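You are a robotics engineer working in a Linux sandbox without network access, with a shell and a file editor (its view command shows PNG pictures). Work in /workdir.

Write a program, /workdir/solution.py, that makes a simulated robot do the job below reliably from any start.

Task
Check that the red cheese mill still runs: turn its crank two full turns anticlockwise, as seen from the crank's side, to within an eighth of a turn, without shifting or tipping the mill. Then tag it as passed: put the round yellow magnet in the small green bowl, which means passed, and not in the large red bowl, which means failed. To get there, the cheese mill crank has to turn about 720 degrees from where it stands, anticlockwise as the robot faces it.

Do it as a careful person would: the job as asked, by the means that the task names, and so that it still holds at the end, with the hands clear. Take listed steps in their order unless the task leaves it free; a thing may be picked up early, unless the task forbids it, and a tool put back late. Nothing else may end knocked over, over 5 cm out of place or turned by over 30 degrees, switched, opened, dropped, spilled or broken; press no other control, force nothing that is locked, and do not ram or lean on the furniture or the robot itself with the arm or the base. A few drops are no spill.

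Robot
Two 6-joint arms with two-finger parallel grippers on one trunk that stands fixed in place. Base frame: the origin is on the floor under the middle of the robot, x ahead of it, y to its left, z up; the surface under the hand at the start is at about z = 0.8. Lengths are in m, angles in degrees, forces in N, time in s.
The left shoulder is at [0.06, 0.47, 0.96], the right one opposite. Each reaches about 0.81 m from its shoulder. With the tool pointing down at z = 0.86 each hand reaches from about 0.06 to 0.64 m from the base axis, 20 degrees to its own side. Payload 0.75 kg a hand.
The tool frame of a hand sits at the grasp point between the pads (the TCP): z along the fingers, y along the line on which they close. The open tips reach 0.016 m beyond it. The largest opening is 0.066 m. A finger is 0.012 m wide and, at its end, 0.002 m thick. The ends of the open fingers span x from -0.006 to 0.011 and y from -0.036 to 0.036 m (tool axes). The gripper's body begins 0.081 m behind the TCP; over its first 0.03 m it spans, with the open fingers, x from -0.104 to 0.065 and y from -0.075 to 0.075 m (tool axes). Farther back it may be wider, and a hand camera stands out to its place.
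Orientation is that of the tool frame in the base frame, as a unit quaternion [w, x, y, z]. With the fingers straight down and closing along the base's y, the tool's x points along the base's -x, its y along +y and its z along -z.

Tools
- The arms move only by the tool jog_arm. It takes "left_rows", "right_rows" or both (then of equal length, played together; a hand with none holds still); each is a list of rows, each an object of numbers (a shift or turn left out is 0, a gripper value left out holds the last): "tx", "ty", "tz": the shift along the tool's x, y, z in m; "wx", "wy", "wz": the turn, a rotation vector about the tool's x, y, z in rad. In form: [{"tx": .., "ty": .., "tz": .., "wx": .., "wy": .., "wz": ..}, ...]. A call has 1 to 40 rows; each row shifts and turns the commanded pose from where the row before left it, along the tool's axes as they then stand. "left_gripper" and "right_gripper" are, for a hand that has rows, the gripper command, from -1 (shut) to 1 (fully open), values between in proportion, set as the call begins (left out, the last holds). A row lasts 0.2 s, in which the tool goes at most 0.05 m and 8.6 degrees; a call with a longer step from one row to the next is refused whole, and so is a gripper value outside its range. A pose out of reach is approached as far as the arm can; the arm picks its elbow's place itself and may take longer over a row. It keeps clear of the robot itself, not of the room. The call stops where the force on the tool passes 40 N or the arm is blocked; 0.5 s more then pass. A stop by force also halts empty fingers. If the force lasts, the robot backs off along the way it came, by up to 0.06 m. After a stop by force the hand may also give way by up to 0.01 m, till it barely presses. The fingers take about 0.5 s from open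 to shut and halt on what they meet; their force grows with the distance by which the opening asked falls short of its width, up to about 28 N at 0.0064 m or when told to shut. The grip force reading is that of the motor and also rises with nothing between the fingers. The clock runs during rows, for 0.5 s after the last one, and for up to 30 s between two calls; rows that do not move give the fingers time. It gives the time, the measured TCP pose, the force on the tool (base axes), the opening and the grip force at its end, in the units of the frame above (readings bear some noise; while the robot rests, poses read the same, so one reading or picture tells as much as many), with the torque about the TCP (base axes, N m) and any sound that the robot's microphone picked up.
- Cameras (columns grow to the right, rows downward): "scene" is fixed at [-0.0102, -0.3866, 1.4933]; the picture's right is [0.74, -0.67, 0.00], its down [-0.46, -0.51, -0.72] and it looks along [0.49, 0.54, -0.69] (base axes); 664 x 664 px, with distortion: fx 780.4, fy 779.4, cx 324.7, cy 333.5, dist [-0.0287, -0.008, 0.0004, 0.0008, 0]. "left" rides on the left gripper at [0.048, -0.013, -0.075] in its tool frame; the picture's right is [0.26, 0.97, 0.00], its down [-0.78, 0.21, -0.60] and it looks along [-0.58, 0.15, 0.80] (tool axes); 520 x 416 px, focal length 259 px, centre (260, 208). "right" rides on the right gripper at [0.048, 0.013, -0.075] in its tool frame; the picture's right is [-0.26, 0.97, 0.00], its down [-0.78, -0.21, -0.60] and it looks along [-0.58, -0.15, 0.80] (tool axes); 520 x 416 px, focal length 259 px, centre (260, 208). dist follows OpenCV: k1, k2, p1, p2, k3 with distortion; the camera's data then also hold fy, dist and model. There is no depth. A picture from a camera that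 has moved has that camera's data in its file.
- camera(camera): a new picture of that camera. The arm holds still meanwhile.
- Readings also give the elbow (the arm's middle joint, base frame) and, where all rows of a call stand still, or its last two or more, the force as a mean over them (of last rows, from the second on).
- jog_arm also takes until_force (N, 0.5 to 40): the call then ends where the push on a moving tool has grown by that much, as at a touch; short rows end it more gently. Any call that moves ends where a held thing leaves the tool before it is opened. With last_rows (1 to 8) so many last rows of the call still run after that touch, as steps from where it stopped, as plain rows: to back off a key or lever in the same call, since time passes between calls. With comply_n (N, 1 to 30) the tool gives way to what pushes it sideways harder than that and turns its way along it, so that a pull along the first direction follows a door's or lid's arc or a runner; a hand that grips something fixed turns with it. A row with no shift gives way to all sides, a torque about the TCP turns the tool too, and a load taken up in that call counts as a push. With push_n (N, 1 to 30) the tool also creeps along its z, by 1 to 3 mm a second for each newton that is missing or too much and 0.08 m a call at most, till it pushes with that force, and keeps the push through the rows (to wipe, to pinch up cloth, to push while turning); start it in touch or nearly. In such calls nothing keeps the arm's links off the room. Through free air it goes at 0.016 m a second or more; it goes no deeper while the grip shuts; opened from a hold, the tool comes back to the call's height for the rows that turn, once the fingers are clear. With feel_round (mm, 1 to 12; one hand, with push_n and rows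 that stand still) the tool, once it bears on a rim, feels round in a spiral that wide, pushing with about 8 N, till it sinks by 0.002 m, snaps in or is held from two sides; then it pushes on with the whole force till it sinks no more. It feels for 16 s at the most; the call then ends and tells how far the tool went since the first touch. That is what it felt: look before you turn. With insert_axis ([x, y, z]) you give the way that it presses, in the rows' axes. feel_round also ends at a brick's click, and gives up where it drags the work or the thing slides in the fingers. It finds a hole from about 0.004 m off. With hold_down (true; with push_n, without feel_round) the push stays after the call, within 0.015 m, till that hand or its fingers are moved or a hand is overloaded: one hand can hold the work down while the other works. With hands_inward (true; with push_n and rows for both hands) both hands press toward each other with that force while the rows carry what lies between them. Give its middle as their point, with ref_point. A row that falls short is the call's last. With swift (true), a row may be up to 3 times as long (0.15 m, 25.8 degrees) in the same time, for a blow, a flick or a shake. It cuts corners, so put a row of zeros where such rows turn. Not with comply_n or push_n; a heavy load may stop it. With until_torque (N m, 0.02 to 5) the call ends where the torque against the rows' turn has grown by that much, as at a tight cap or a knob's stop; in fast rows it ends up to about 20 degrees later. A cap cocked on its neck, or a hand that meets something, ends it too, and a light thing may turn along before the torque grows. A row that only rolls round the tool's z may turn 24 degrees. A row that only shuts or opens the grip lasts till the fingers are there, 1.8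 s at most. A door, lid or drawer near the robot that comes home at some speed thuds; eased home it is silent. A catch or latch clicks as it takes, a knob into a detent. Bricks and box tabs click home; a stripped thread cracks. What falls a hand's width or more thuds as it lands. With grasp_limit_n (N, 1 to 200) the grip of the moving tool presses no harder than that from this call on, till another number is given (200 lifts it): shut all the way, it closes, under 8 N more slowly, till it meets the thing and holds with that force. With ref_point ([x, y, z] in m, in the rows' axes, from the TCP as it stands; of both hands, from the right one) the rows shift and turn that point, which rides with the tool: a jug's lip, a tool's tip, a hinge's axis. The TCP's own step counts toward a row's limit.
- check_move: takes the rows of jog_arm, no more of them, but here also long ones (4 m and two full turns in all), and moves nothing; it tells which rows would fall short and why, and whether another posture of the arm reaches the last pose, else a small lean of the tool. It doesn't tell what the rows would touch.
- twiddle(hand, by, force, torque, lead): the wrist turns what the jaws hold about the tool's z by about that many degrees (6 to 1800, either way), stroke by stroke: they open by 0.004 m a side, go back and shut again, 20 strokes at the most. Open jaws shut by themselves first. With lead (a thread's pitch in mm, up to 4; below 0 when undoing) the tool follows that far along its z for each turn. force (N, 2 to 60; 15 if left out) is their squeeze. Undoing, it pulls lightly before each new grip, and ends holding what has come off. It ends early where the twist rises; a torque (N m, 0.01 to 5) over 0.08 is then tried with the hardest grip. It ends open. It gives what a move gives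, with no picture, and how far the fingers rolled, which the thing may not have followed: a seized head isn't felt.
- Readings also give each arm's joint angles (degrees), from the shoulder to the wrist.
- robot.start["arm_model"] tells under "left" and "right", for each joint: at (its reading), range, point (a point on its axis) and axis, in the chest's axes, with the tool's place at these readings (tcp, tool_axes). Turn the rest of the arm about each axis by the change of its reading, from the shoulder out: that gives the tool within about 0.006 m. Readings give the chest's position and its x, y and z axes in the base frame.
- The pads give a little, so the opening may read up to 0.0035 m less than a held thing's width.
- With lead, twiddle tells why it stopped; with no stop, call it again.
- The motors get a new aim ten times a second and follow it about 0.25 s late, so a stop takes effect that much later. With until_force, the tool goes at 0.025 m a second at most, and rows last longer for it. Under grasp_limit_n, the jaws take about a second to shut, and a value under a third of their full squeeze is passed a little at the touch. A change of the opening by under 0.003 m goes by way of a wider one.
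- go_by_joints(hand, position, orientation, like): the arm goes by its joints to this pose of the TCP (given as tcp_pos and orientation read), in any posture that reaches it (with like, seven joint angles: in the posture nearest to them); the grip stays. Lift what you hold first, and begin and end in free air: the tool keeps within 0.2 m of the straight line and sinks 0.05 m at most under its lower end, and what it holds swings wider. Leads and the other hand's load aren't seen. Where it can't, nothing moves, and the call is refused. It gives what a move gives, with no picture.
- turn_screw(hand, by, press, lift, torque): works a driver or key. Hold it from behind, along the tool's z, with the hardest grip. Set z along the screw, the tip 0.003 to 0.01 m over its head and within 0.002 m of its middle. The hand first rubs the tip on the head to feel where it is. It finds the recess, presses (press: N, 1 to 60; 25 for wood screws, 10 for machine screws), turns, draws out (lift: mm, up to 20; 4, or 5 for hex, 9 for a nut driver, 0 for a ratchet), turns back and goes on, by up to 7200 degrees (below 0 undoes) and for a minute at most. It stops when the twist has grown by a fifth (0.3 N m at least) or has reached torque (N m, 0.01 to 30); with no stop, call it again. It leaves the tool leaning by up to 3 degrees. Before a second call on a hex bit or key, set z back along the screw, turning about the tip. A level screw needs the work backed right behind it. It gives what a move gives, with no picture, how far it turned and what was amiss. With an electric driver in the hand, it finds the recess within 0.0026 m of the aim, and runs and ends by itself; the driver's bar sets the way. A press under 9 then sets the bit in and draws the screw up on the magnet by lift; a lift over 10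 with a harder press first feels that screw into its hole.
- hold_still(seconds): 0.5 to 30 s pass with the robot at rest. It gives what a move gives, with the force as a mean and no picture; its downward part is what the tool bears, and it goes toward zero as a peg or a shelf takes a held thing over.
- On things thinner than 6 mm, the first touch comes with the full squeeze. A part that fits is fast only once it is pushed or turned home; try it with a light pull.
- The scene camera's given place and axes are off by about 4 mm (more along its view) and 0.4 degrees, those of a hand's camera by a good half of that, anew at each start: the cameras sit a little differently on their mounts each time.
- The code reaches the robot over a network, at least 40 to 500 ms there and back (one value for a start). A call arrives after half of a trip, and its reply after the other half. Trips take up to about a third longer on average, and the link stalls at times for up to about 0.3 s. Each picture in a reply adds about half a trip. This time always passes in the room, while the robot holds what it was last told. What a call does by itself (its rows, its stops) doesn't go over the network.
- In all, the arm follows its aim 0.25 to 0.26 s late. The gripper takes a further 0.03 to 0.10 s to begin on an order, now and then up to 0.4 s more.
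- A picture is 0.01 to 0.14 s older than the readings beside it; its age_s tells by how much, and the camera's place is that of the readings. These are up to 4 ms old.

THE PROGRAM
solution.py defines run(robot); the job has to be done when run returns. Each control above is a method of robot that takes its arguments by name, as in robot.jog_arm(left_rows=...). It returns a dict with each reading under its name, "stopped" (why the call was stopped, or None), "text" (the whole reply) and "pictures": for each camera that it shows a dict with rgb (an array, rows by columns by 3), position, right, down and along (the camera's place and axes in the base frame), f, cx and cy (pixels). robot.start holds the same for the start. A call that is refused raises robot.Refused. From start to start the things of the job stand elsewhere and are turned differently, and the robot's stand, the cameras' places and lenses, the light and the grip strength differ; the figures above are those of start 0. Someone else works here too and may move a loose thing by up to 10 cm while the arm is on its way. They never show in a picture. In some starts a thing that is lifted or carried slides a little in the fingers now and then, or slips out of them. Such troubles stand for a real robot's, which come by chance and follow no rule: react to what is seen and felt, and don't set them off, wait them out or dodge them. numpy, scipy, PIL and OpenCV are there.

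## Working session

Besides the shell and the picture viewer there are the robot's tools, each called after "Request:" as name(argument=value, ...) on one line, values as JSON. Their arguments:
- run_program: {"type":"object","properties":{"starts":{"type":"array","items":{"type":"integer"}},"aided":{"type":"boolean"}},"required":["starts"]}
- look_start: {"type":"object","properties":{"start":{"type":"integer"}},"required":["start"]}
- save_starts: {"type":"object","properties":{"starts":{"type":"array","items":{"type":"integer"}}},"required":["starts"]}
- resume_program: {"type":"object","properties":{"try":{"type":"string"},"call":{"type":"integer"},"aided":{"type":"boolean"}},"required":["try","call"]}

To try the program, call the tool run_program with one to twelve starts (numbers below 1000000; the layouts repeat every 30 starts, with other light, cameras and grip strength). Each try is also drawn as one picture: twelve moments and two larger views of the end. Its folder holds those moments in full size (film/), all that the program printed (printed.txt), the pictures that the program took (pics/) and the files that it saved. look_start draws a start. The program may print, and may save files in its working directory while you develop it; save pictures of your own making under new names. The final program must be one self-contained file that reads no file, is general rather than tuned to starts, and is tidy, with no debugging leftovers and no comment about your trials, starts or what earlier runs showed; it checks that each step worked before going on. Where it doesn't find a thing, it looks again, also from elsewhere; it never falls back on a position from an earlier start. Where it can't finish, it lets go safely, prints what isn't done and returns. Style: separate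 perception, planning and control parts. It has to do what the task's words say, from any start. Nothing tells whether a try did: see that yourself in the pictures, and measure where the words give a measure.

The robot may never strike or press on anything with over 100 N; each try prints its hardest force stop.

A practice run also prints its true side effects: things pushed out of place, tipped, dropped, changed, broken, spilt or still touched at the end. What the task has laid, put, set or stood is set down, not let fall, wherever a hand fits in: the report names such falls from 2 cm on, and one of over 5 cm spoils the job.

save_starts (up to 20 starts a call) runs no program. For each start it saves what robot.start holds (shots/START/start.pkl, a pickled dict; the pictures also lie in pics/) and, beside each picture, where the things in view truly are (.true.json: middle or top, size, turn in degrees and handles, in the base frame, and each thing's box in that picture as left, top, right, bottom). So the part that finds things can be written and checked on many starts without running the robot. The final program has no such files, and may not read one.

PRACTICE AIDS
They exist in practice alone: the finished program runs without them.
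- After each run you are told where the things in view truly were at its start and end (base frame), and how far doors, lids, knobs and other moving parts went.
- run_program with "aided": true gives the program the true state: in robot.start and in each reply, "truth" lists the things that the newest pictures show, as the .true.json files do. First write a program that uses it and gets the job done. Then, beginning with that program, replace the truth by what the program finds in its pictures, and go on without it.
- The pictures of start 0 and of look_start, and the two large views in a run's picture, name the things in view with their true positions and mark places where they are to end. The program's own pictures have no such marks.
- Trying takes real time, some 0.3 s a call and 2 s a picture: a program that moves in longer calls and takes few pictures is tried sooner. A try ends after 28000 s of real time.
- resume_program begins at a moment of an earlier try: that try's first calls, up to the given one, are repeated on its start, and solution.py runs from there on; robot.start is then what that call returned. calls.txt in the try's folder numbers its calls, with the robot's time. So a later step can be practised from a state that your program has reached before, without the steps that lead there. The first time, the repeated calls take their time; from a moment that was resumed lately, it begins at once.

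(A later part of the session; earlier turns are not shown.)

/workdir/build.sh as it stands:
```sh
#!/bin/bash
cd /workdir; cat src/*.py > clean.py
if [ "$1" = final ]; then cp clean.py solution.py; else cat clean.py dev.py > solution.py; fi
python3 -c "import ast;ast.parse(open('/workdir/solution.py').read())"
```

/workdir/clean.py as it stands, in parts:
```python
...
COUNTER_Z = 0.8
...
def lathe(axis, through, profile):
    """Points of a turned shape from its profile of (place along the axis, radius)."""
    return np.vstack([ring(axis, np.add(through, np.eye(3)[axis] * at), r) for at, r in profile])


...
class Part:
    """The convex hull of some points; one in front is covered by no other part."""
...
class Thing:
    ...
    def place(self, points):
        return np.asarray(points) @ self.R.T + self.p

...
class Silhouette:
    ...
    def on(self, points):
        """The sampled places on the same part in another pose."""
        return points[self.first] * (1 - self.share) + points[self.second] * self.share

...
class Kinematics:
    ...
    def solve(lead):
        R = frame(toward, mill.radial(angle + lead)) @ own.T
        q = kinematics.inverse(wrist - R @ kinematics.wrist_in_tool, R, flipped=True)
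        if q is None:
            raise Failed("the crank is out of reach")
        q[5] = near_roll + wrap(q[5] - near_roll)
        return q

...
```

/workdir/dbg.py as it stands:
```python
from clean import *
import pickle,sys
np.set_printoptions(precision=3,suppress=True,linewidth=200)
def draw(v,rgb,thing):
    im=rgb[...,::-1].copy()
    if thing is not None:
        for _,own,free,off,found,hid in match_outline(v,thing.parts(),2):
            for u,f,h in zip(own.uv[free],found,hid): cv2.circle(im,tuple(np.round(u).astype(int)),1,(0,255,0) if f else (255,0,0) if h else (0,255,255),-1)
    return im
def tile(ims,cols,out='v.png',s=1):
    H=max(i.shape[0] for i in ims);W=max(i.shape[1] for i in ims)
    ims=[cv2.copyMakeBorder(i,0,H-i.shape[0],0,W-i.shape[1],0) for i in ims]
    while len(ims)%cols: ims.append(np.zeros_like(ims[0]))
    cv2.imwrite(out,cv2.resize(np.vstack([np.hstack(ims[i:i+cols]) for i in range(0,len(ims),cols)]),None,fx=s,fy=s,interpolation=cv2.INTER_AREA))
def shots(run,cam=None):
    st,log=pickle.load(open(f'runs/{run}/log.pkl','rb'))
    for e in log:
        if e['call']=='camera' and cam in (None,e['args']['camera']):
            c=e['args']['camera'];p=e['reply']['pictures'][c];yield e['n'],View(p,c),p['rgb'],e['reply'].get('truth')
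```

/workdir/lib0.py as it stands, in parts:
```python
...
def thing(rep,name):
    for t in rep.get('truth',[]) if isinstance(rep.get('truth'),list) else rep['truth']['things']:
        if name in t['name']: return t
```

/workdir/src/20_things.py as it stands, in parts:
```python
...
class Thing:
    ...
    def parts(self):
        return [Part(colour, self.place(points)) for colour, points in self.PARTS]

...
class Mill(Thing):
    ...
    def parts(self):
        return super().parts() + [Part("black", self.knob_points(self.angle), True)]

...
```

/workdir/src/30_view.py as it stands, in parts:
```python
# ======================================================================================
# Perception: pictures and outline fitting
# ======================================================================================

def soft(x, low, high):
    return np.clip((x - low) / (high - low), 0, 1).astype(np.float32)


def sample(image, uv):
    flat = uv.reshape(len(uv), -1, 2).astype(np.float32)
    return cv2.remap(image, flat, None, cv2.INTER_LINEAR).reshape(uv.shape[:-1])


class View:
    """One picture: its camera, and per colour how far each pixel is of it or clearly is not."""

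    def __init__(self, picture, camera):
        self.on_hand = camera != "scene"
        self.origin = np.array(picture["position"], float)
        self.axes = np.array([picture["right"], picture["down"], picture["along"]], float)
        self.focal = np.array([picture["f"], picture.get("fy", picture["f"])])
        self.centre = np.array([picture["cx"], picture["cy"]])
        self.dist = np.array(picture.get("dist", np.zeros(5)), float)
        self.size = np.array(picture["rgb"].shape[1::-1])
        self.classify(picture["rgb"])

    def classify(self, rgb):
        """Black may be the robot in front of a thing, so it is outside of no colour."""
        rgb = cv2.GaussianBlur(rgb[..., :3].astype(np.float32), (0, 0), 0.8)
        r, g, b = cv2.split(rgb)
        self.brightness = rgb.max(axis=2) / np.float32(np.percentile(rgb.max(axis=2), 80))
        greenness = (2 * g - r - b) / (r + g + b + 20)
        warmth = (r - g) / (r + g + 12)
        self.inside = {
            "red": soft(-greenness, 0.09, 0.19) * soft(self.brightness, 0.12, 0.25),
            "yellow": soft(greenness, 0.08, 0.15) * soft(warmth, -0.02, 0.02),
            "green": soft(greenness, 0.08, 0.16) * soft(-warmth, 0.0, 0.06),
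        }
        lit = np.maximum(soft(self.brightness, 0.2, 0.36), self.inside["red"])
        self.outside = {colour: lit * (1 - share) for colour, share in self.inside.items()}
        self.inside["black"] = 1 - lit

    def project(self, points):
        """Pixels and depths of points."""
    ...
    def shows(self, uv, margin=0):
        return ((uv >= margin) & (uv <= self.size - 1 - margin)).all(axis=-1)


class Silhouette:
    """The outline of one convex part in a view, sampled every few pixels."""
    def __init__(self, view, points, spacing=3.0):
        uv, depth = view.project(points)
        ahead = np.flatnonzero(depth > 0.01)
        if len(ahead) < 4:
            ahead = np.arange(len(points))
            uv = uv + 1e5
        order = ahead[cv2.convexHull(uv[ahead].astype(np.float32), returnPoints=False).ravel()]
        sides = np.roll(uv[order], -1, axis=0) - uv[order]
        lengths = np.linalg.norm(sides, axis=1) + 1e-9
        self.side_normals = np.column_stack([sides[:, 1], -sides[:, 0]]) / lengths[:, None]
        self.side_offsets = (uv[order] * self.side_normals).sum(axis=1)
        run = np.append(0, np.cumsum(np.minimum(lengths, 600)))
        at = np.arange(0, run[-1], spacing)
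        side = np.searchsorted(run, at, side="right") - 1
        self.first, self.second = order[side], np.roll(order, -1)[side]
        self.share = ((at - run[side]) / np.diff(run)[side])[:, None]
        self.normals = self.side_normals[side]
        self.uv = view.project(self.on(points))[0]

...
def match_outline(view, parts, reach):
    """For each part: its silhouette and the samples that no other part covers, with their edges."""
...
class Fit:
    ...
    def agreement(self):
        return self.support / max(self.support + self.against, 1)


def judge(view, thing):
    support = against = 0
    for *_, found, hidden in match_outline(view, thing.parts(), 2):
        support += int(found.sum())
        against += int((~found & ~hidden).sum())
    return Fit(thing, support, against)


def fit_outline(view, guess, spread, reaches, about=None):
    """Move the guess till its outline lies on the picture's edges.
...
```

```bash
cd /workdir && cat > lay.py <<'E'
import json,glob,numpy as np
L={}
for s in range(40):
    d=L.setdefault(s%30,{})
    for f in glob.glob(f'shots/{s}/pics/*.true.json'):
        for t in json.load(open(f))['things']: d[t['name'].split()[-1]]=np.array(t['centre'][:2])
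if __name__=='__main__':
  S=np.array([0.06,-0.47])
  for s,d in L.items():
    m,g,r,c=d.get('magnet'),d.get('ramekin'),d.get('bowl'),d['mill']
    n=lambda a,b: '%.3f'%np.linalg.norm(a-b) if a is not None and b is not None else '  -  '
    print(s,c,m,g,r,'m-g',n(m,g),'m-r',n(m,r),'g-r',n(g,r),'m-mill',n(m,c-[0,0.024]),'g-mill',n(g,c-[0,0.024]),'reach',n(m,S),n(g,S))
E
python3 lay.py; cat > t5.py <<'E'
from dbg import *
import glob
ims=[]
for f in sorted(glob.glob('runs/006_*/log.pkl')):
    L=[e for e in pickle.load(open(f,'rb')) if e['cam']=='right']
    print(f,[e['tag'] for e in L])
    ims+=[L[i]['pic']['rgb'][...,::-1].copy() for i in (0,1,-2,-1)]
tile(ims,4,s=0.8)
E
python3 t5.py
```

```text
0 [0.51  0.144] [ 0.404 -0.176] [ 0.494 -0.135] [ 0.49  -0.374] m-g 0.099 m-r 0.216 g-r 0.239 m-mill 0.314 g-mill 0.256 reach 0.453 0.548
1 [0.56  0.144] [ 0.403 -0.227] [ 0.52  -0.109] [ 0.54 -0.37] m-g 0.166 m-r 0.198 g-r 0.262 m-mill 0.381 g-mill 0.232 reach 0.420 0.585
2 [0.51  0.144] [ 0.344 -0.059] [ 0.505 -0.034] [ 0.563 -0.28 ] m-g 0.163 m-r 0.311 g-r 0.253 m-mill 0.244 g-mill 0.154 reach 0.500 0.623
3 [0.51  0.144] [ 0.436 -0.083] [ 0.607 -0.106] [ 0.56 -0.28] m-g 0.173 m-r 0.233 g-r 0.180 m-mill 0.216 g-mill 0.246 reach 0.540 0.657
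4 [0.56  0.144] [ 0.515 -0.231] [ 0.579 -0.139] [ 0.54  -0.435] m-g 0.112 m-r 0.206 g-r 0.299 m-mill 0.354 g-mill 0.260 reach 0.514 0.616
5 [0.61  0.144] [ 0.438 -0.01 ] [ 0.585 -0.004] [ 0.59  -0.328] m-g 0.147 m-r 0.352 g-r 0.324 m-mill 0.216 g-mill 0.126 reach 0.595 0.702
6 [0.56  0.144] [ 0.381 -0.183] [ 0.536 -0.079] [ 0.54  -0.324] m-g 0.187 m-r 0.213 g-r 0.245 m-mill 0.352 g-mill 0.200 reach 0.431 0.616
7 [0.61  0.094] [ 0.407 -0.303] [ 0.665 -0.254] [ 0.59  -0.509] m-g 0.263 m-r 0.276 g-r 0.266 m-mill 0.425 g-mill 0.329 reach 0.385 0.642
8 [0.56  0.094] [ 0.419 -0.276] [ 0.62  -0.217] [ 0.54  -0.402] m-g 0.209 m-r 0.175 g-r 0.202 m-mill 0.374 g-mill 0.293 reach 0.408 0.614
9 [0.51  0.144] [ 0.352 -0.261] [ 0.443 -0.217] [ 0.49  -0.455] m-g 0.101 m-r 0.238 g-r 0.243 m-mill 0.412 g-mill 0.344 reach 0.359 0.459
10 [0.56  0.144] [ 0.384 -0.279] [ 0.569 -0.166] [ 0.54  -0.435] m-g 0.217 m-r 0.221 g-r 0.271 m-mill 0.436 g-mill 0.286 reach 0.376 0.593
11 [0.51  0.194] [ 0.29  -0.085] [0.528 0.035] [ 0.49  -0.169] m-g 0.267 m-r 0.217 g-r 0.208 m-mill 0.337 g-mill 0.136 reach 0.448 0.689
12 [0.51  0.194] [0.398 0.128] [ 0.35  -0.017] [ 0.49  -0.175] m-g 0.153 m-r 0.317 g-r 0.211 m-mill 0.120 g-mill 0.246 reach 0.687 0.538
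13 [0.51  0.144] [ 0.346 -0.173] [ 0.508 -0.074] [ 0.56 -0.28] m-g 0.190 m-r 0.239 g-r 0.212 m-mill 0.336 g-mill 0.194 reach 0.412 0.598
14 [0.61  0.144] [ 0.487 -0.14 ] [ 0.681 -0.155] [ 0.59  -0.327] m-g 0.195 m-r 0.213 g-r 0.195 m-mill 0.288 g-mill 0.284 reach 0.540 0.696
15 [0.51  0.144] [ 0.349 -0.152] [ 0.454 -0.021] [ 0.455 -0.28 ] m-g 0.168 m-r 0.166 g-r 0.259 m-mill 0.316 g-mill 0.152 reach 0.430 0.597
16 [0.56  0.144] [ 0.5   -0.234] [ 0.489 -0.112] None m-g 0.122 m-r   -   g-r   -   m-mill 0.359 g-mill 0.243 reach 0.499 0.559
17 [0.51  0.194] [0.434 0.01 ] [0.591 0.026] [ 0.564 -0.23 ] m-g 0.158 m-r 0.273 g-r 0.257 m-mill 0.177 g-mill 0.165 reach 0.609 0.727
18 [0.56  0.094] [ 0.363 -0.169] [ 0.493 -0.231] [ 0.54  -0.439] m-g 0.144 m-r 0.323 g-r 0.213 m-mill 0.310 g-mill 0.308 reach 0.427 0.495
19 [0.56  0.144] [ 0.422 -0.193] [ 0.615 -0.043] [ 0.617 -0.28 ] m-g 0.244 m-r 0.214 g-r 0.237 m-mill 0.342 g-mill 0.172 reach 0.456 0.700
20 [0.61  0.144] [ 0.445 -0.255] [ 0.466 -0.067] None m-g 0.189 m-r   -   g-r   -   m-mill 0.410 g-mill 0.236 reach 0.441 0.572
21 [0.56  0.144] [ 0.396 -0.112] [ 0.62  -0.066] [ 0.54  -0.235] m-g 0.229 m-r 0.189 g-r 0.187 m-mill 0.284 g-mill 0.195 reach 0.491 0.691
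22 [0.56  0.194] [ 0.453 -0.123] [ 0.581 -0.056] [ 0.609 -0.23 ] m-g 0.144 m-r 0.189 g-r 0.176 m-mill 0.312 g-mill 0.227 reach 0.524 0.665
23 [0.56  0.144] [ 0.416 -0.147] [ 0.484 -0.027] [ 0.54  -0.211] m-g 0.138 m-r 0.140 g-r 0.192 m-mill 0.303 g-mill 0.165 reach 0.481 0.613
24 [0.51  0.094] [0.307 0.018] [ 0.42  -0.083] [ 0.49  -0.257] m-g 0.152 m-r 0.330 g-r 0.188 m-mill 0.210 g-mill 0.178 reach 0.547 0.529
25 [0.61  0.144] [ 0.406 -0.111] [ 0.504 -0.016] [ 0.536 -0.28 ] m-g 0.136 m-r 0.213 g-r 0.266 m-mill 0.308 g-mill 0.172 reach 0.499 0.635
26 [0.51  0.144] [ 0.43  -0.064] [ 0.537 -0.091] [ 0.554 -0.28 ] m-g 0.110 m-r 0.249 g-r 0.190 m-mill 0.201 g-mill 0.213 reach 0.549 0.609
27 [0.56  0.144] [ 0.376 -0.058] [ 0.566 -0.077] [ 0.54  -0.334] m-g 0.191 m-r 0.321 g-r 0.258 m-mill 0.256 g-mill 0.197 reach 0.519 0.641
28 [0.56  0.144] [ 0.405 -0.056] [ 0.538 -0.082] [ 0.588 -0.28 ] m-g 0.136 m-r 0.289 g-r 0.204 m-mill 0.235 g-mill 0.203 reach 0.539 0.616
29 [0.61  0.144] [ 0.419 -0.214] [ 0.595 -0.099] [ 0.59  -0.441] m-g 0.210 m-r 0.284 g-r 0.342 m-mill 0.385 g-mill 0.220 reach 0.441 0.651
runs/006_start14/log.pkl ['70_0.16', '70_0.08', '55_0.16', '55_0.08']
runs/006_start16/log.pkl ['70_0.16', '70_0.08', '55_0.16', '55_0.08']
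runs/006_start18/log.pkl ['70_0.16', '70_0.08', '55_0.16', '55_0.08']
runs/006_start24/log.pkl ['70_0.16', '70_0.08', '55_0.16', '55_0.08']
runs/006_start3/log.pkl ['70_0.16', '70_0.08', '55_0.16', '55_0.08']
runs/006_start34/log.pkl ['70_0.16', '70_0.08', '55_0.16', '55_0.08']
```

View /workdir/v.png

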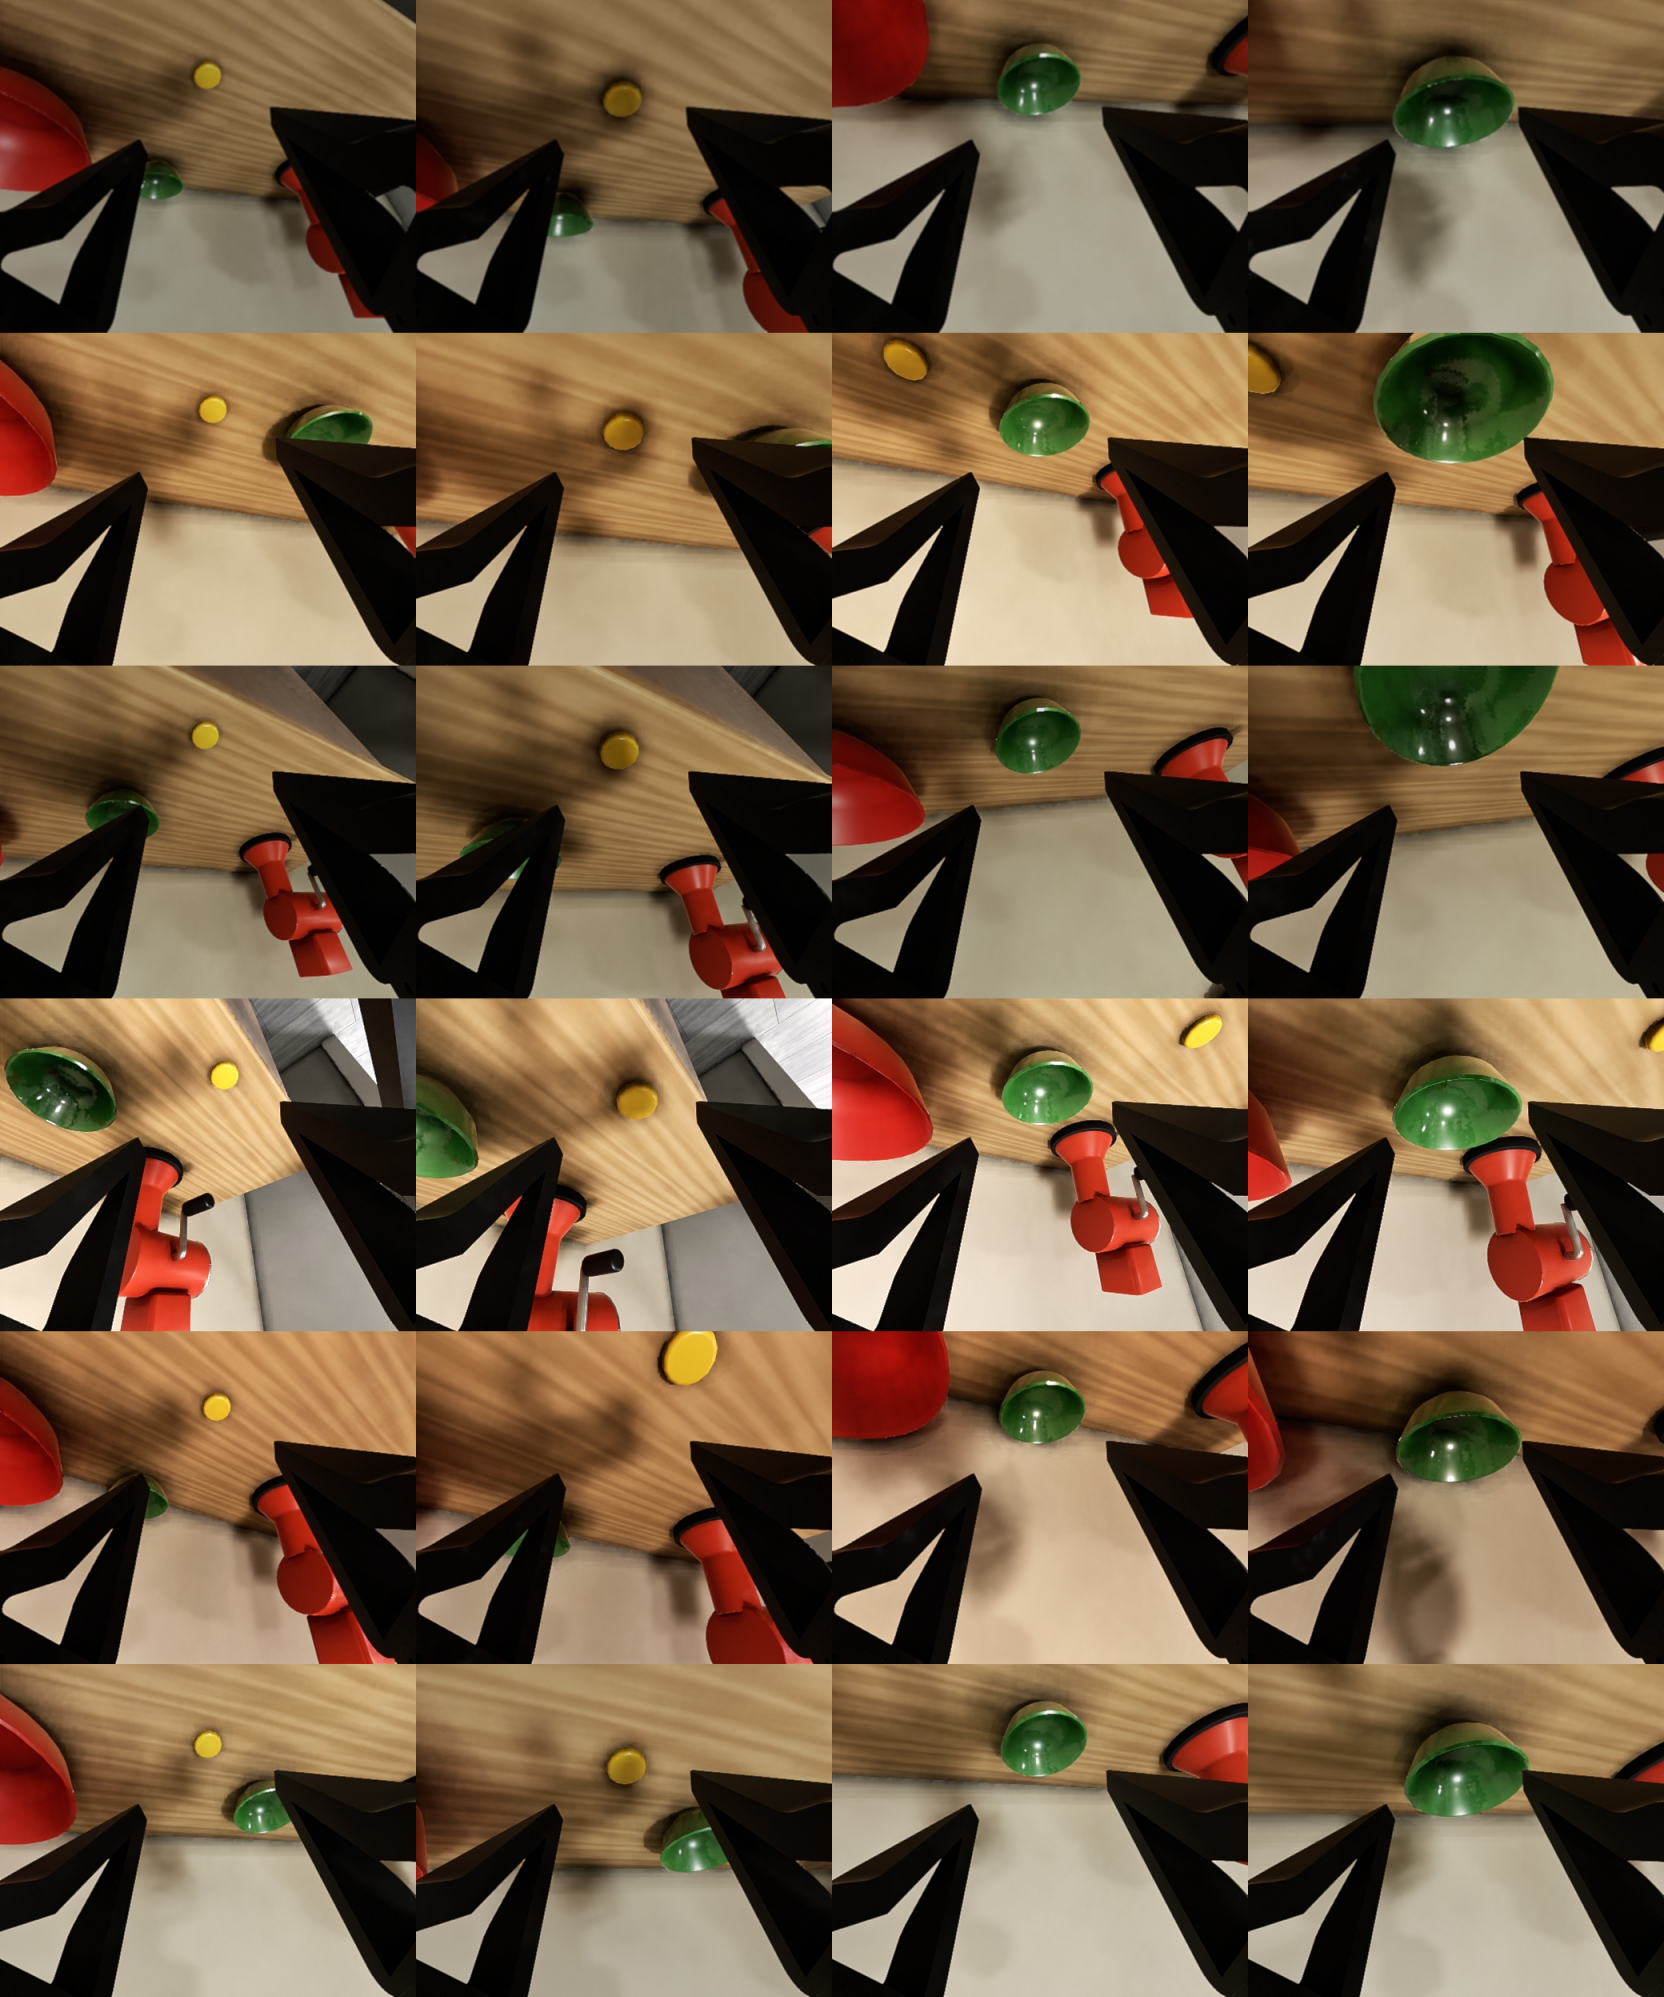

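```bash
cd /workdir && cat > t6.py <<'E'
from dbg import *
import glob,json
D=[]
for s in range(40):
    d=pickle.load(open(f'shots/{s}/start.pkl','rb'))
    for cam in d['pictures']:
        D.append((f'{s}{cam}',cam,d['pictures'][cam],json.load(open(f'shots/{s}/pics/000_{cam}.true.json'))['things']))
for f in sorted(glob.glob('runs/006_*/log.pkl')):
    for e in pickle.load(open(f,'rb')):
        if e['cam']!='left': D.append((f[14:-8]+e['cam']+e['tag'],e['cam'],e['pic'],e['truth']))
pickle.dump(D,open('tagdata.pkl','wb'))
M=[];G=[]
for name,cam,pic,tr in D:
    for t in tr:
        if 'box' in t and t['name'] in('fridge magnet','ramekin'):
            l,u,r,b=t['box'];c=((l+r)//2,(u+b)//2);h=max(r-l,b-u)*0.8+4
            im=cv2.getRectSubPix(pic['rgb'],(int(2*h),int(2*h)),(float(c[0]),float(c[1])))
            (M if 'magnet' in t['name'] else G).append(cv2.resize(im,(80,80)))
print(len(M),len(G))
def rows(L):
    out=[]
    for im in L:
        r,g,b=cv2.split(im.astype(np.float32));gr=(2*g-r-b)/(r+g+b+20)
        out.append(np.vstack([im[...,::-1],cv2.applyColorMap(np.uint8(np.clip((gr+0.05)/0.3,0,1)*255),cv2.COLORMAP_JET)]))
    return out
tile(rows(M[::2])+rows(G[::2]),20)
E
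python3 t6.py
```

```text
94 104
```

View /workdir/v.png

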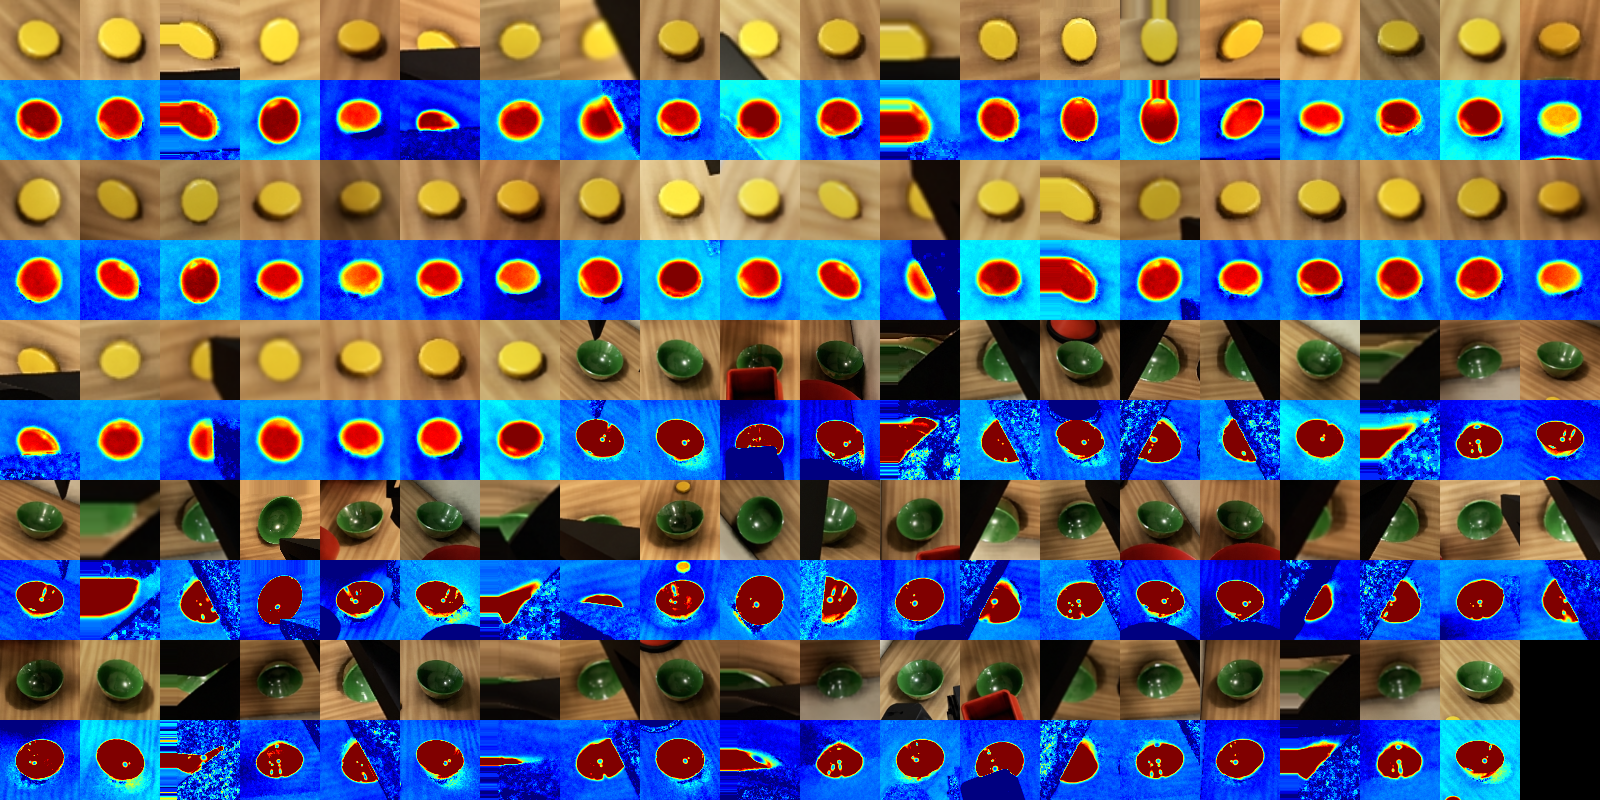

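```bash
cd /workdir && python3 - <<'E'
s=open('src/30_view.py').read()
old=s[s.index("        greenness = (2"):s.index("        self.outside = {")]
new='''        greenness = (2 * g - r - b) / (r + g + b + 20)
        greenness -= np.clip(np.median(greenness[self.brightness > 0.5]), -0.06, 0.06)
        warmth = (r - g) / (r + g + 12)
        self.inside = {
            "red": soft(-greenness, 0.10, 0.20) * soft(self.brightness, 0.12, 0.25),
            "yellow": soft(greenness, 0.04, 0.13) * soft(warmth, -0.04, 0.01) * soft(self.brightness, 0.2, 0.35),
            "green": soft(greenness, 0.08, 0.18) * soft(-warmth, 0.0, 0.12),
        }
        lit = np.maximum.reduce([soft(self.brightness, 0.2, 0.36), self.inside["red"], self.inside["green"]])
'''
s=s.replace(old,new)
open('src/30_view.py','w').write(s)
s=open('src/20_things.py').read()
s=s.rstrip('\n')+'''


class Magnet(Thing):
    NAME, COLOUR, RADIUS, HEIGHT = "magnet", "yellow", 0.015, 0.009
    PARTS = [(COLOUR, lathe(2, np.zeros(3), [(0.003, 0.015), (0.0075, 0.015), (0.009, 0.0135)]))]


class GreenBowl(Thing):
    """Known by its rim alone, as its glazed outside mirrors the counter."""
    NAME, COLOUR, RADIUS, HEIGHT = "green bowl", "green", 0.044, 0.041
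    PARTS = [(COLOUR, lathe(2, np.zeros(3), [(0.037, 0.043), (0.041, 0.044)]))]


class RedBowl(Thing):
    NAME, COLOUR, RADIUS, HEIGHT = "red bowl", "red", 0.083, 0.071
    PARTS = [(COLOUR, lathe(2, np.zeros(3), [(0.002, 0.04), (0.02, 0.06), (0.045, 0.076), (0.071, 0.083)]))]


'''
open('src/20_things.py','w').write(s)
open('src/45_round.py','w').write('''# ======================================================================================
# Perception: finding the magnet and the bowls
# ======================================================================================

def blob_guesses(view, kind, count=4):
    """Places on the counter at which patches of the kind's colour have about its size."""
    mask = cv2.morphologyEx((view.inside[kind.COLOUR] > 0.6).astype(np.uint8), cv2.MORPH_OPEN, np.ones((3, 3)))
    _, _, stats, middles = cv2.connectedComponentsWithStats(mask)
    guesses = []
    for area, middle in zip(stats[1:, cv2.CC_STAT_AREA], middles[1:]):
        ray = view.ray(middle)
        if ray[2] > -0.1:
            continue
        distance = (COUNTER_Z + 0.8 * kind.HEIGHT - view.origin[2]) / ray[2]
        x, y, _ = view.origin + distance * ray
        guess = kind(np.array([x, y, COUNTER_Z]), np.eye(3))
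        share = area / max(Silhouette(view, guess.parts()[0].points).area, 1.0)
        if 0.15 < x < 0.9 and abs(y) < 0.75 and 0.15 < share < 3.0:
            guesses.append((abs(np.log(share)), guess))
    return [guess for _, guess in sorted(guesses, key=lambda pair: pair[0])[:count]]


def fit_round(view, guess):
    """The fit from this guess, and the share of the whole outline that supports it."""
    radius = np.sqrt(Silhouette(view, guess.parts()[0].points).area / np.pi)
    reaches = [int(np.clip(share * radius, 2, 45)) for share in (0.7, 0.5, 0.35, 0.25, 0.15, 0.1, 0.06, 0.04, 0.03)]
    spread = [0.03, 0.03, 0.012, 2.0, 2.0, 0] if view.on_hand else [0.04, 0.04, 0.004, 0, 0, 0]
    fit = fit_outline(view, guess, spread, reaches)
    return fit, fit.support / max(len(Silhouette(view, fit.thing.parts()[0].points).uv), 1)


def find_round(view, kind, guess=None):
    """A magnet or a bowl, wherever it stands on the counter; or None."""
    guesses = blob_guesses(view, kind)
    if guess is not None and view.shows(view.project(guess.p)[0], -100):
        guesses.append(kind(guess.p, np.eye(3)))
    best, best_score = None, 0.0
    for fit, shown in (fit_round(view, start) for start in guesses):
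        on_counter = abs(fit.thing.p[2] - COUNTER_Z) < (0.05 if view.on_hand else 0.02)
        if on_counter and shown >= 0.35 and fit.agreement() >= 0.6 and shown * fit.agreement() > best_score:
            best, best_score = fit.thing, shown * fit.agreement()
    return best


''')
s=open('src/30_view.py').read()
s=s.replace("        sides = np.roll(uv[order]","        self.area = cv2.contourArea(uv[order].astype(np.float32))\n        sides = np.roll(uv[order]")
open('src/30_view.py','w').write(s)
E
./build.sh; cat > t7.py <<'E'
from dbg import *
D=pickle.load(open('tagdata.pkl','rb'))
KK={'fridge magnet':Magnet,'ramekin':GreenBowl,'mixing bowl':RedBowl}
E={};ims={k:[] for k in KK}
for name,cam,pic,tr in D:
    v=View(pic,cam)
    for k,kind in KK.items():
        t=[t for t in tr if t['name']==k];f=find_round(v,kind)
        box=t and 'box' in t[0]
        if f is None:
            E.setdefault((k,cam=='scene','miss' if box else 'none'),[]).append(name)
            if box:
                l,u,r,b=t[0]['box'];c=((l+r)//2,(u+b)//2);h=max(r-l,b-u)*0.8+4
                ims[k].append((0,name,cv2.resize(cv2.getRectSubPix(pic['rgb'][...,::-1].copy(),(int(2*h),int(2*h)),(float(c[0]),float(c[1]))),(160,160))))
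            continue
        e=(f.p-np.r_[t[0]['centre'][:2],0.8])*1000 if t else np.full(3,999.)
        j=judge(v,f);sh=j.support/len(Silhouette(v,f.parts()[0].points).uv)
        E.setdefault((k,cam=='scene','ok'),[]).append(np.r_[e,j.agreement(),sh])
        bad=np.linalg.norm(e)>(15 if cam=='scene' else 40)
        if bad: print('BAD',name,k,e,f.p,j.agreement(),sh)
        uv=Silhouette(v,f.parts()[0].points).uv;c=uv.mean(0);h=np.ptp(uv,axis=0).max()*0.7
        im=cv2.resize(cv2.getRectSubPix(pic['rgb'][...,::-1].copy(),(int(2*h),int(2*h)),(float(c[0]),float(c[1]))),(160,160))
        for _,own,free,off,found,hid in match_outline(v,f.parts(),2):
            for u,ff,hh in zip(own.uv[free],found,hid): cv2.circle(im,tuple(np.round((u-c)*160/int(2*h)+79.5).astype(int)),1,(255,255,255) if ff else (255,0,0) if hh else (0,255,255),-1)
        ims[k].append((2 if bad else 1,name,im))
for k,v in E.items():
    if k[2]=='ok': a=np.array(v);print(k,len(a),'median',np.median(a,0),'p90',np.percentile(abs(a),90,axis=0)[:3],'p10',np.percentile(a,10,axis=0)[3:])
    else: print(k,len(v))
out=[]
for k in KK:
    ok=[i for i in ims[k] if i[0]==1];miss=[i for i in ims[k] if i[0]==0];bad=[i for i in ims[k] if i[0]==2]
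    L=ok[:6]+ok[-12::2]+(bad+miss[::max(1,len(miss)//20)])[:24]
    L+=[(0,'',np.zeros((160,160,3),np.uint8))]*(-len(L)%12)
    for f,n,im in L: cv2.putText(im,'MOB'[f]+n[-16:],(2,12),0,0.4,(255,255,255));out.append(im)
tile(out,12)
E
time python3 t7.py
```

```text
BAD 5right mixing bowl [999. 999. 999.] [ 0.596 -0.328  0.807] 0.984375 0.7325581395348837
BAD 16scene mixing bowl [999. 999. 999.] [ 0.534 -0.45   0.803] 0.8349514563106796 0.7166666666666667
BAD 18scene ramekin [-14.786 -10.129  -0.402] [ 0.478 -0.241  0.8  ] 1.0 0.4666666666666667
BAD 20scene mixing bowl [999. 999. 999.] [ 0.591 -0.357  0.801] 0.76 0.41911764705882354
BAD 20right mixing bowl [999. 999. 999.] [ 0.582 -0.332  0.801] 1.0 0.7976190476190477
BAD 21right ramekin [34.855 22.473  8.496] [ 0.655 -0.044  0.808] 0.95 0.8837209302325582
BAD 21right mixing bowl [27.923 17.832 27.165] [ 0.568 -0.217  0.827] 0.95 0.7835051546391752
BAD 29right mixing bowl [58.095  4.039  9.23 ] [ 0.648 -0.437  0.809] 0.6896551724137931 0.4166666666666667
BAD 34scene mixing bowl [  1.414 -15.306   0.941] [ 0.541 -0.45   0.801] 0.7391304347826086 0.5396825396825397
BAD 37left fridge magnet [277.268  27.562   0.734] [ 0.684 -0.275  0.801] 0.6153846153846154 0.4444444444444444
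BAD 34scenepark mixing bowl [ -3.826 -16.965   1.541] [ 0.536 -0.452  0.802] 0.6885245901639344 0.6614173228346457
BAD 34scenec90_90 mixing bowl [ -3.713 -16.582   1.772] [ 0.536 -0.452  0.802] 0.6829268292682927 0.6614173228346457
BAD 34scenec180_0 mixing bowl [ -3.719 -16.501   1.84 ] [ 0.536 -0.452  0.802] 0.6885245901639344 0.6614173228346457
BAD 34scenebowl mixing bowl [  2.523 -16.532  -0.154] [ 0.543 -0.452  0.8  ] 0.6341463414634146 0.4126984126984127
('fridge magnet', True, 'ok') 58 median [-0.932 -1.035 -0.074  1.     1.   ] p90 [ 8.668 10.628  0.273] p10 [0.926 0.833]
('ramekin', True, 'ok') 57 median [-0.453 -1.188 -0.602  0.986  0.777] p90 [7.516 9.915 1.819] p10 [0.864 0.638]
('mixing bowl', True, 'miss') 9
('fridge magnet', False, 'ok') 66 median [1.558 0.786 0.021 1.    1.   ] p90 [18.016 16.236  6.123] p10 [0.962 0.64 ]
('ramekin', False, 'ok') 57 median [ 1.245  0.295 -2.097  0.966  0.82 ] p90 [19.239 13.11  11.488] p10 [0.917 0.443]
('mixing bowl', False, 'ok') 35 median [-1.863  3.559  8.667  0.984  0.661] p90 [32.184 19.201 23.125] p10 [0.909 0.411]
('fridge magnet', False, 'none') 35
('ramekin', False, 'none') 21
('mixing bowl', False, 'none') 63
('mixing bowl', True, 'ok') 43 median [-1.315 -1.835  2.847  0.867  0.633] p90 [ 6.539 16.526  8.114] p10 [0.699 0.374]
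('mixing bowl', False, 'miss') 6
('ramekin', False, 'miss') 26
('mixing bowl', True, 'none') 12
('fridge magnet', False, 'miss') 3
('fridge magnet', True, 'none') 6
('ramekin', True, 'none') 7
real	0m30.764s
user	0m29.391s
sys	0m1.435s
```

View /workdir/v.png

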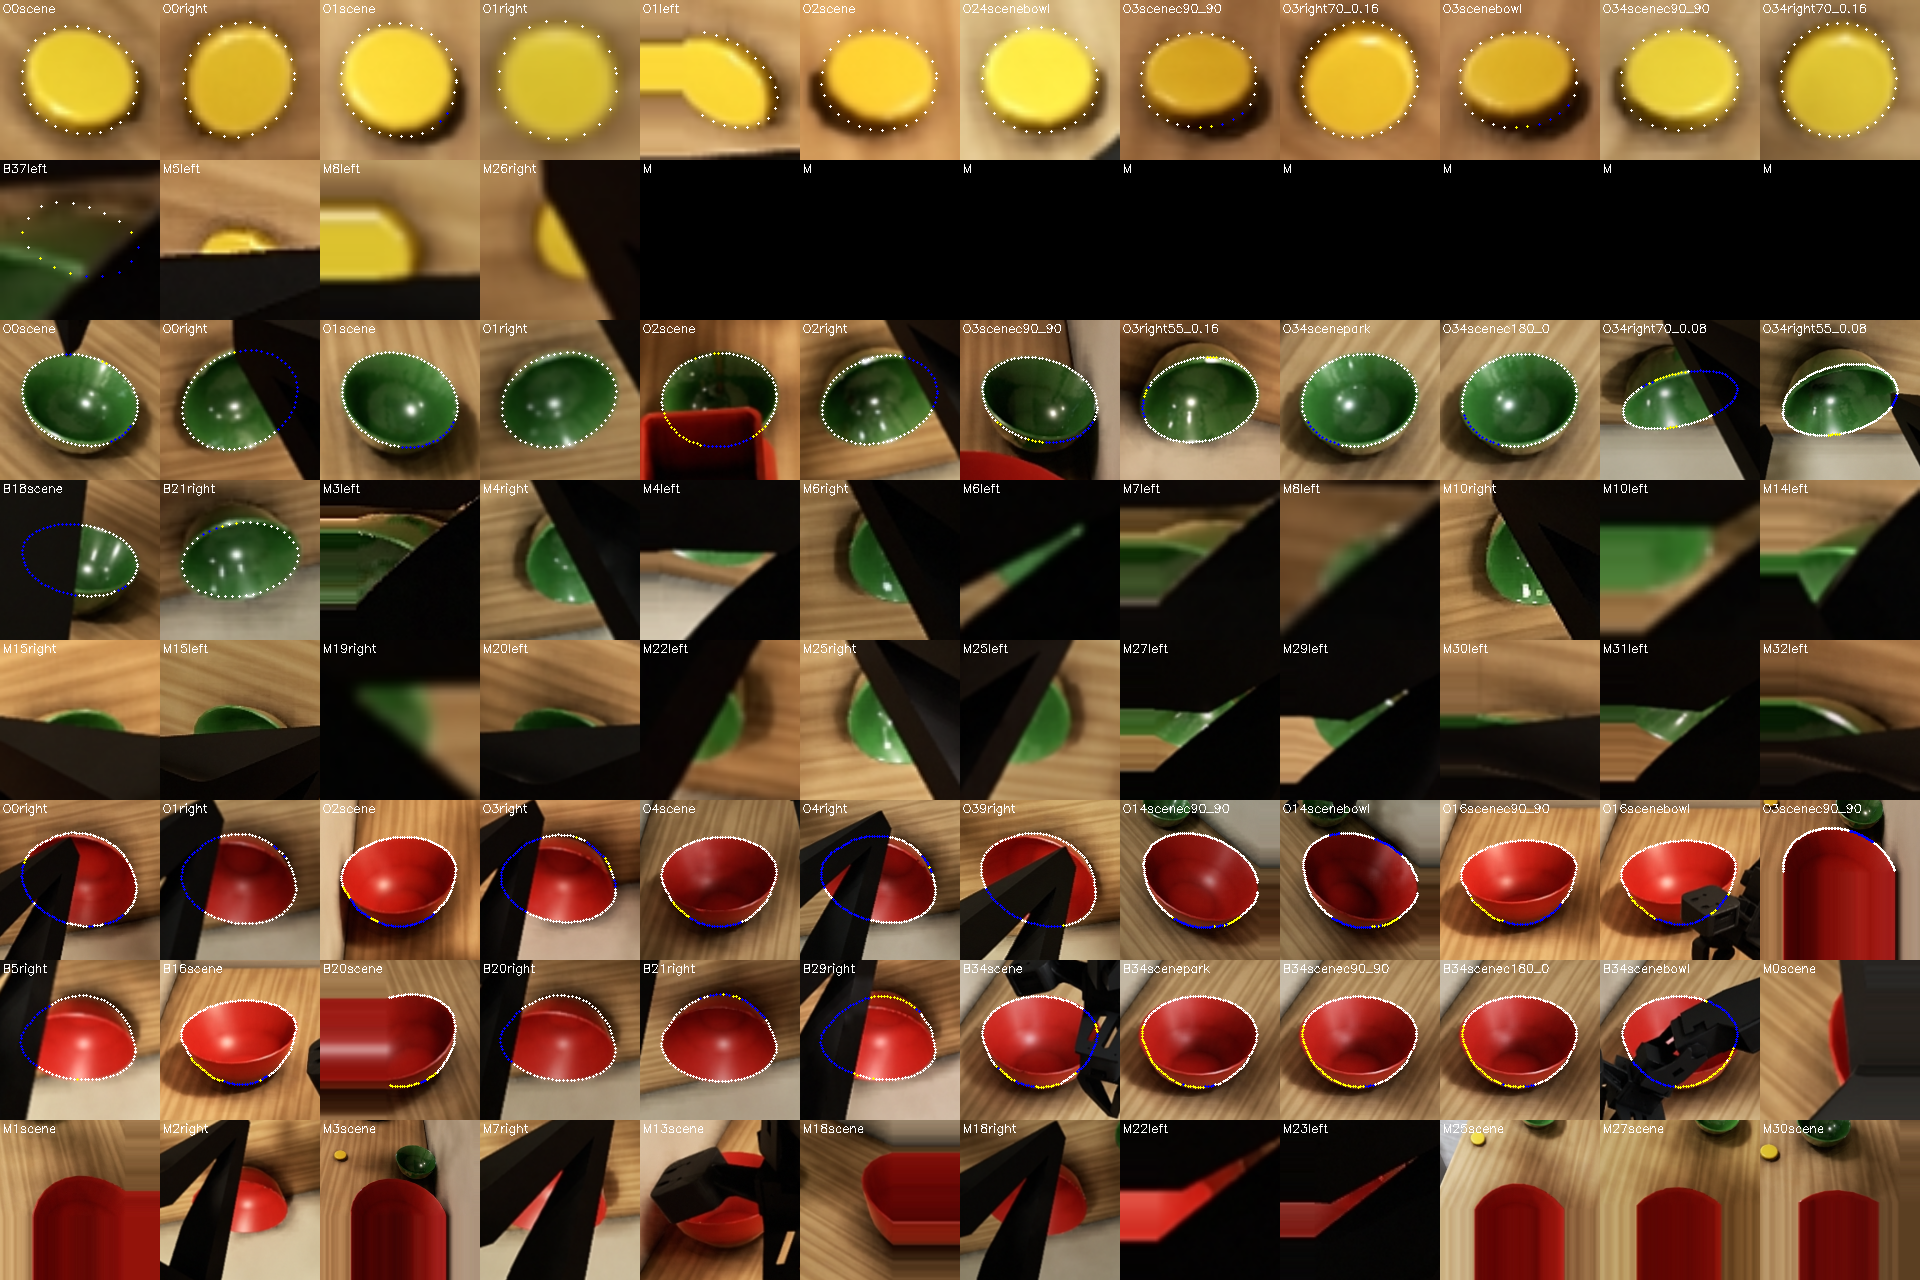

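```bash
cd /workdir && cat > calib3.py <<'E'
from dbg import *
D=pickle.load(open('tagdata.pkl','rb'))
def cal(kind,tname,zs,r0,cams):
    data=[]
    for name,cam,pic,tr in D:
        if not cams(name,cam): continue
        v=View(pic,cam);f=find_round(v,kind)
        if f is not None: data.append((v,f))
    r=np.array(r0,float);X=[np.zeros(3) for _ in data]
    sh=lambda r: lathe(2,np.zeros(3),list(zip(zs,r)))
    for reach in (8,6,5,4,3,3,2,2):
        H=np.eye(len(r))/0.004**2;g=(r0-r)/0.004**2;keep=[];R=[]
        for (v,f),x in zip(data,X):
            P=f.place(sh(r))+x;(k,own,free,off,found,hid),=match_outline(v,[Part(kind.COLOUR,P)],reach);u=free[found]
            fn=lambda P:((v.project(own.on(P)[u])[0]-own.uv[u])*own.normals[u]).sum(1)
            J=np.stack([fn(P+1e-4*e) for e in np.eye(3)]+[fn(f.place(sh(r+1e-4*e))+x) for e in np.eye(len(r))],1)/1e-4;d=off[found];R.append(d)
            w=0.2/(1+(d/(reach*0.5))**2)**2;A=J.T@(J*w[:,None]);b=J.T@(w*d)
            S=np.array([0.03,0.03,0.012 if v.on_hand else 0.004]);Ai=np.linalg.inv(A[:3,:3]+np.diag(S**-2));bx=b[:3]-(x+[0,0,f.p[2]-0.8])/S**2
            H+=A[3:,3:]-A[3:,:3]@Ai@A[:3,3:];g+=b[3:]-A[3:,:3]@Ai@bx;keep.append((Ai,bx,A[:3,3:]))
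        dr=np.linalg.solve(H,g);r=r+dr;X=[x+k[0]@(k[1]-k[2]@dr) for x,k in zip(X,keep)]
    R=np.concatenate(R);print(kind.NAME,len(data),np.round(r,4).tolist(),len(R),R.std().round(2))
for cams in (lambda n,c:c=='scene',lambda n,c:c!='scene',lambda n,c:'0.08' in n):
    cal(Magnet,'',[0.001,0.004,0.0075,0.009],[0.0135,0.015,0.015,0.0135],cams)
    cal(GreenBowl,'',[0.037,0.041],[0.043,0.044],cams)
    cal(RedBowl,'',[0.002,0.02,0.045,0.066,0.071],[0.036,0.056,0.072,0.081,0.083],cams)
for name,cam,pic,tr in D:
    if 'right70' in name or 'right55' in name:
        v=View(pic,cam);f=find_round(v,Magnet if '70_' in name else GreenBowl);t=[t for t in tr if t['name']==('fridge magnet' if '70_' in name else 'ramekin')]
        if f and t: print(name,((f.p-np.r_[t[0]['centre'][:2],0.8])*1000).round(1),np.linalg.norm(f.p-v.origin).round(3))
E
python3 calib3.py
```

```text
magnet 58 [0.0117, 0.0146, 0.0148, 0.0132] 1596 0.44
green bowl 57 [0.0407, 0.0441] 3527 0.49
red bowl 43 [0.036, 0.061, 0.0744, 0.0841, 0.0854] 4120 0.36
magnet 66 [0.013, 0.0148, 0.0149, 0.0137] 1844 0.2
green bowl 57 [0.0416, 0.0436] 3354 0.5
red bowl 35 [0.036, 0.0624, 0.0762, 0.0847, 0.0848] 2392 0.36
magnet 6 [0.0123, 0.0142, 0.0144, 0.0134] 265 0.3
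green bowl 8 [0.0436, 0.0449] 810 0.5Traceback (most recent call last):
  File "/workdir/calib3.py", line 25, in <module>
    cal(RedBowl,'',[0.002,0.02,0.045,0.066,0.071],[0.036,0.056,0.072,0.081,0.083],cams)
    ~~~^^^^^^^^^^^^^^^^^^^^^^^^^^^^^^^^^^^^^^^^^^^^^^^^^^^^^^^^^^^^^^^^^^^^^^^^^^^^^^^^
  File "/workdir/calib3.py", line 21, in cal
    R=np.concatenate(R);print(kind.NAME,len(data),np.round(r,4).tolist(),len(R),R.std().round(2))
ValueError: need at least one array to concatenate
```

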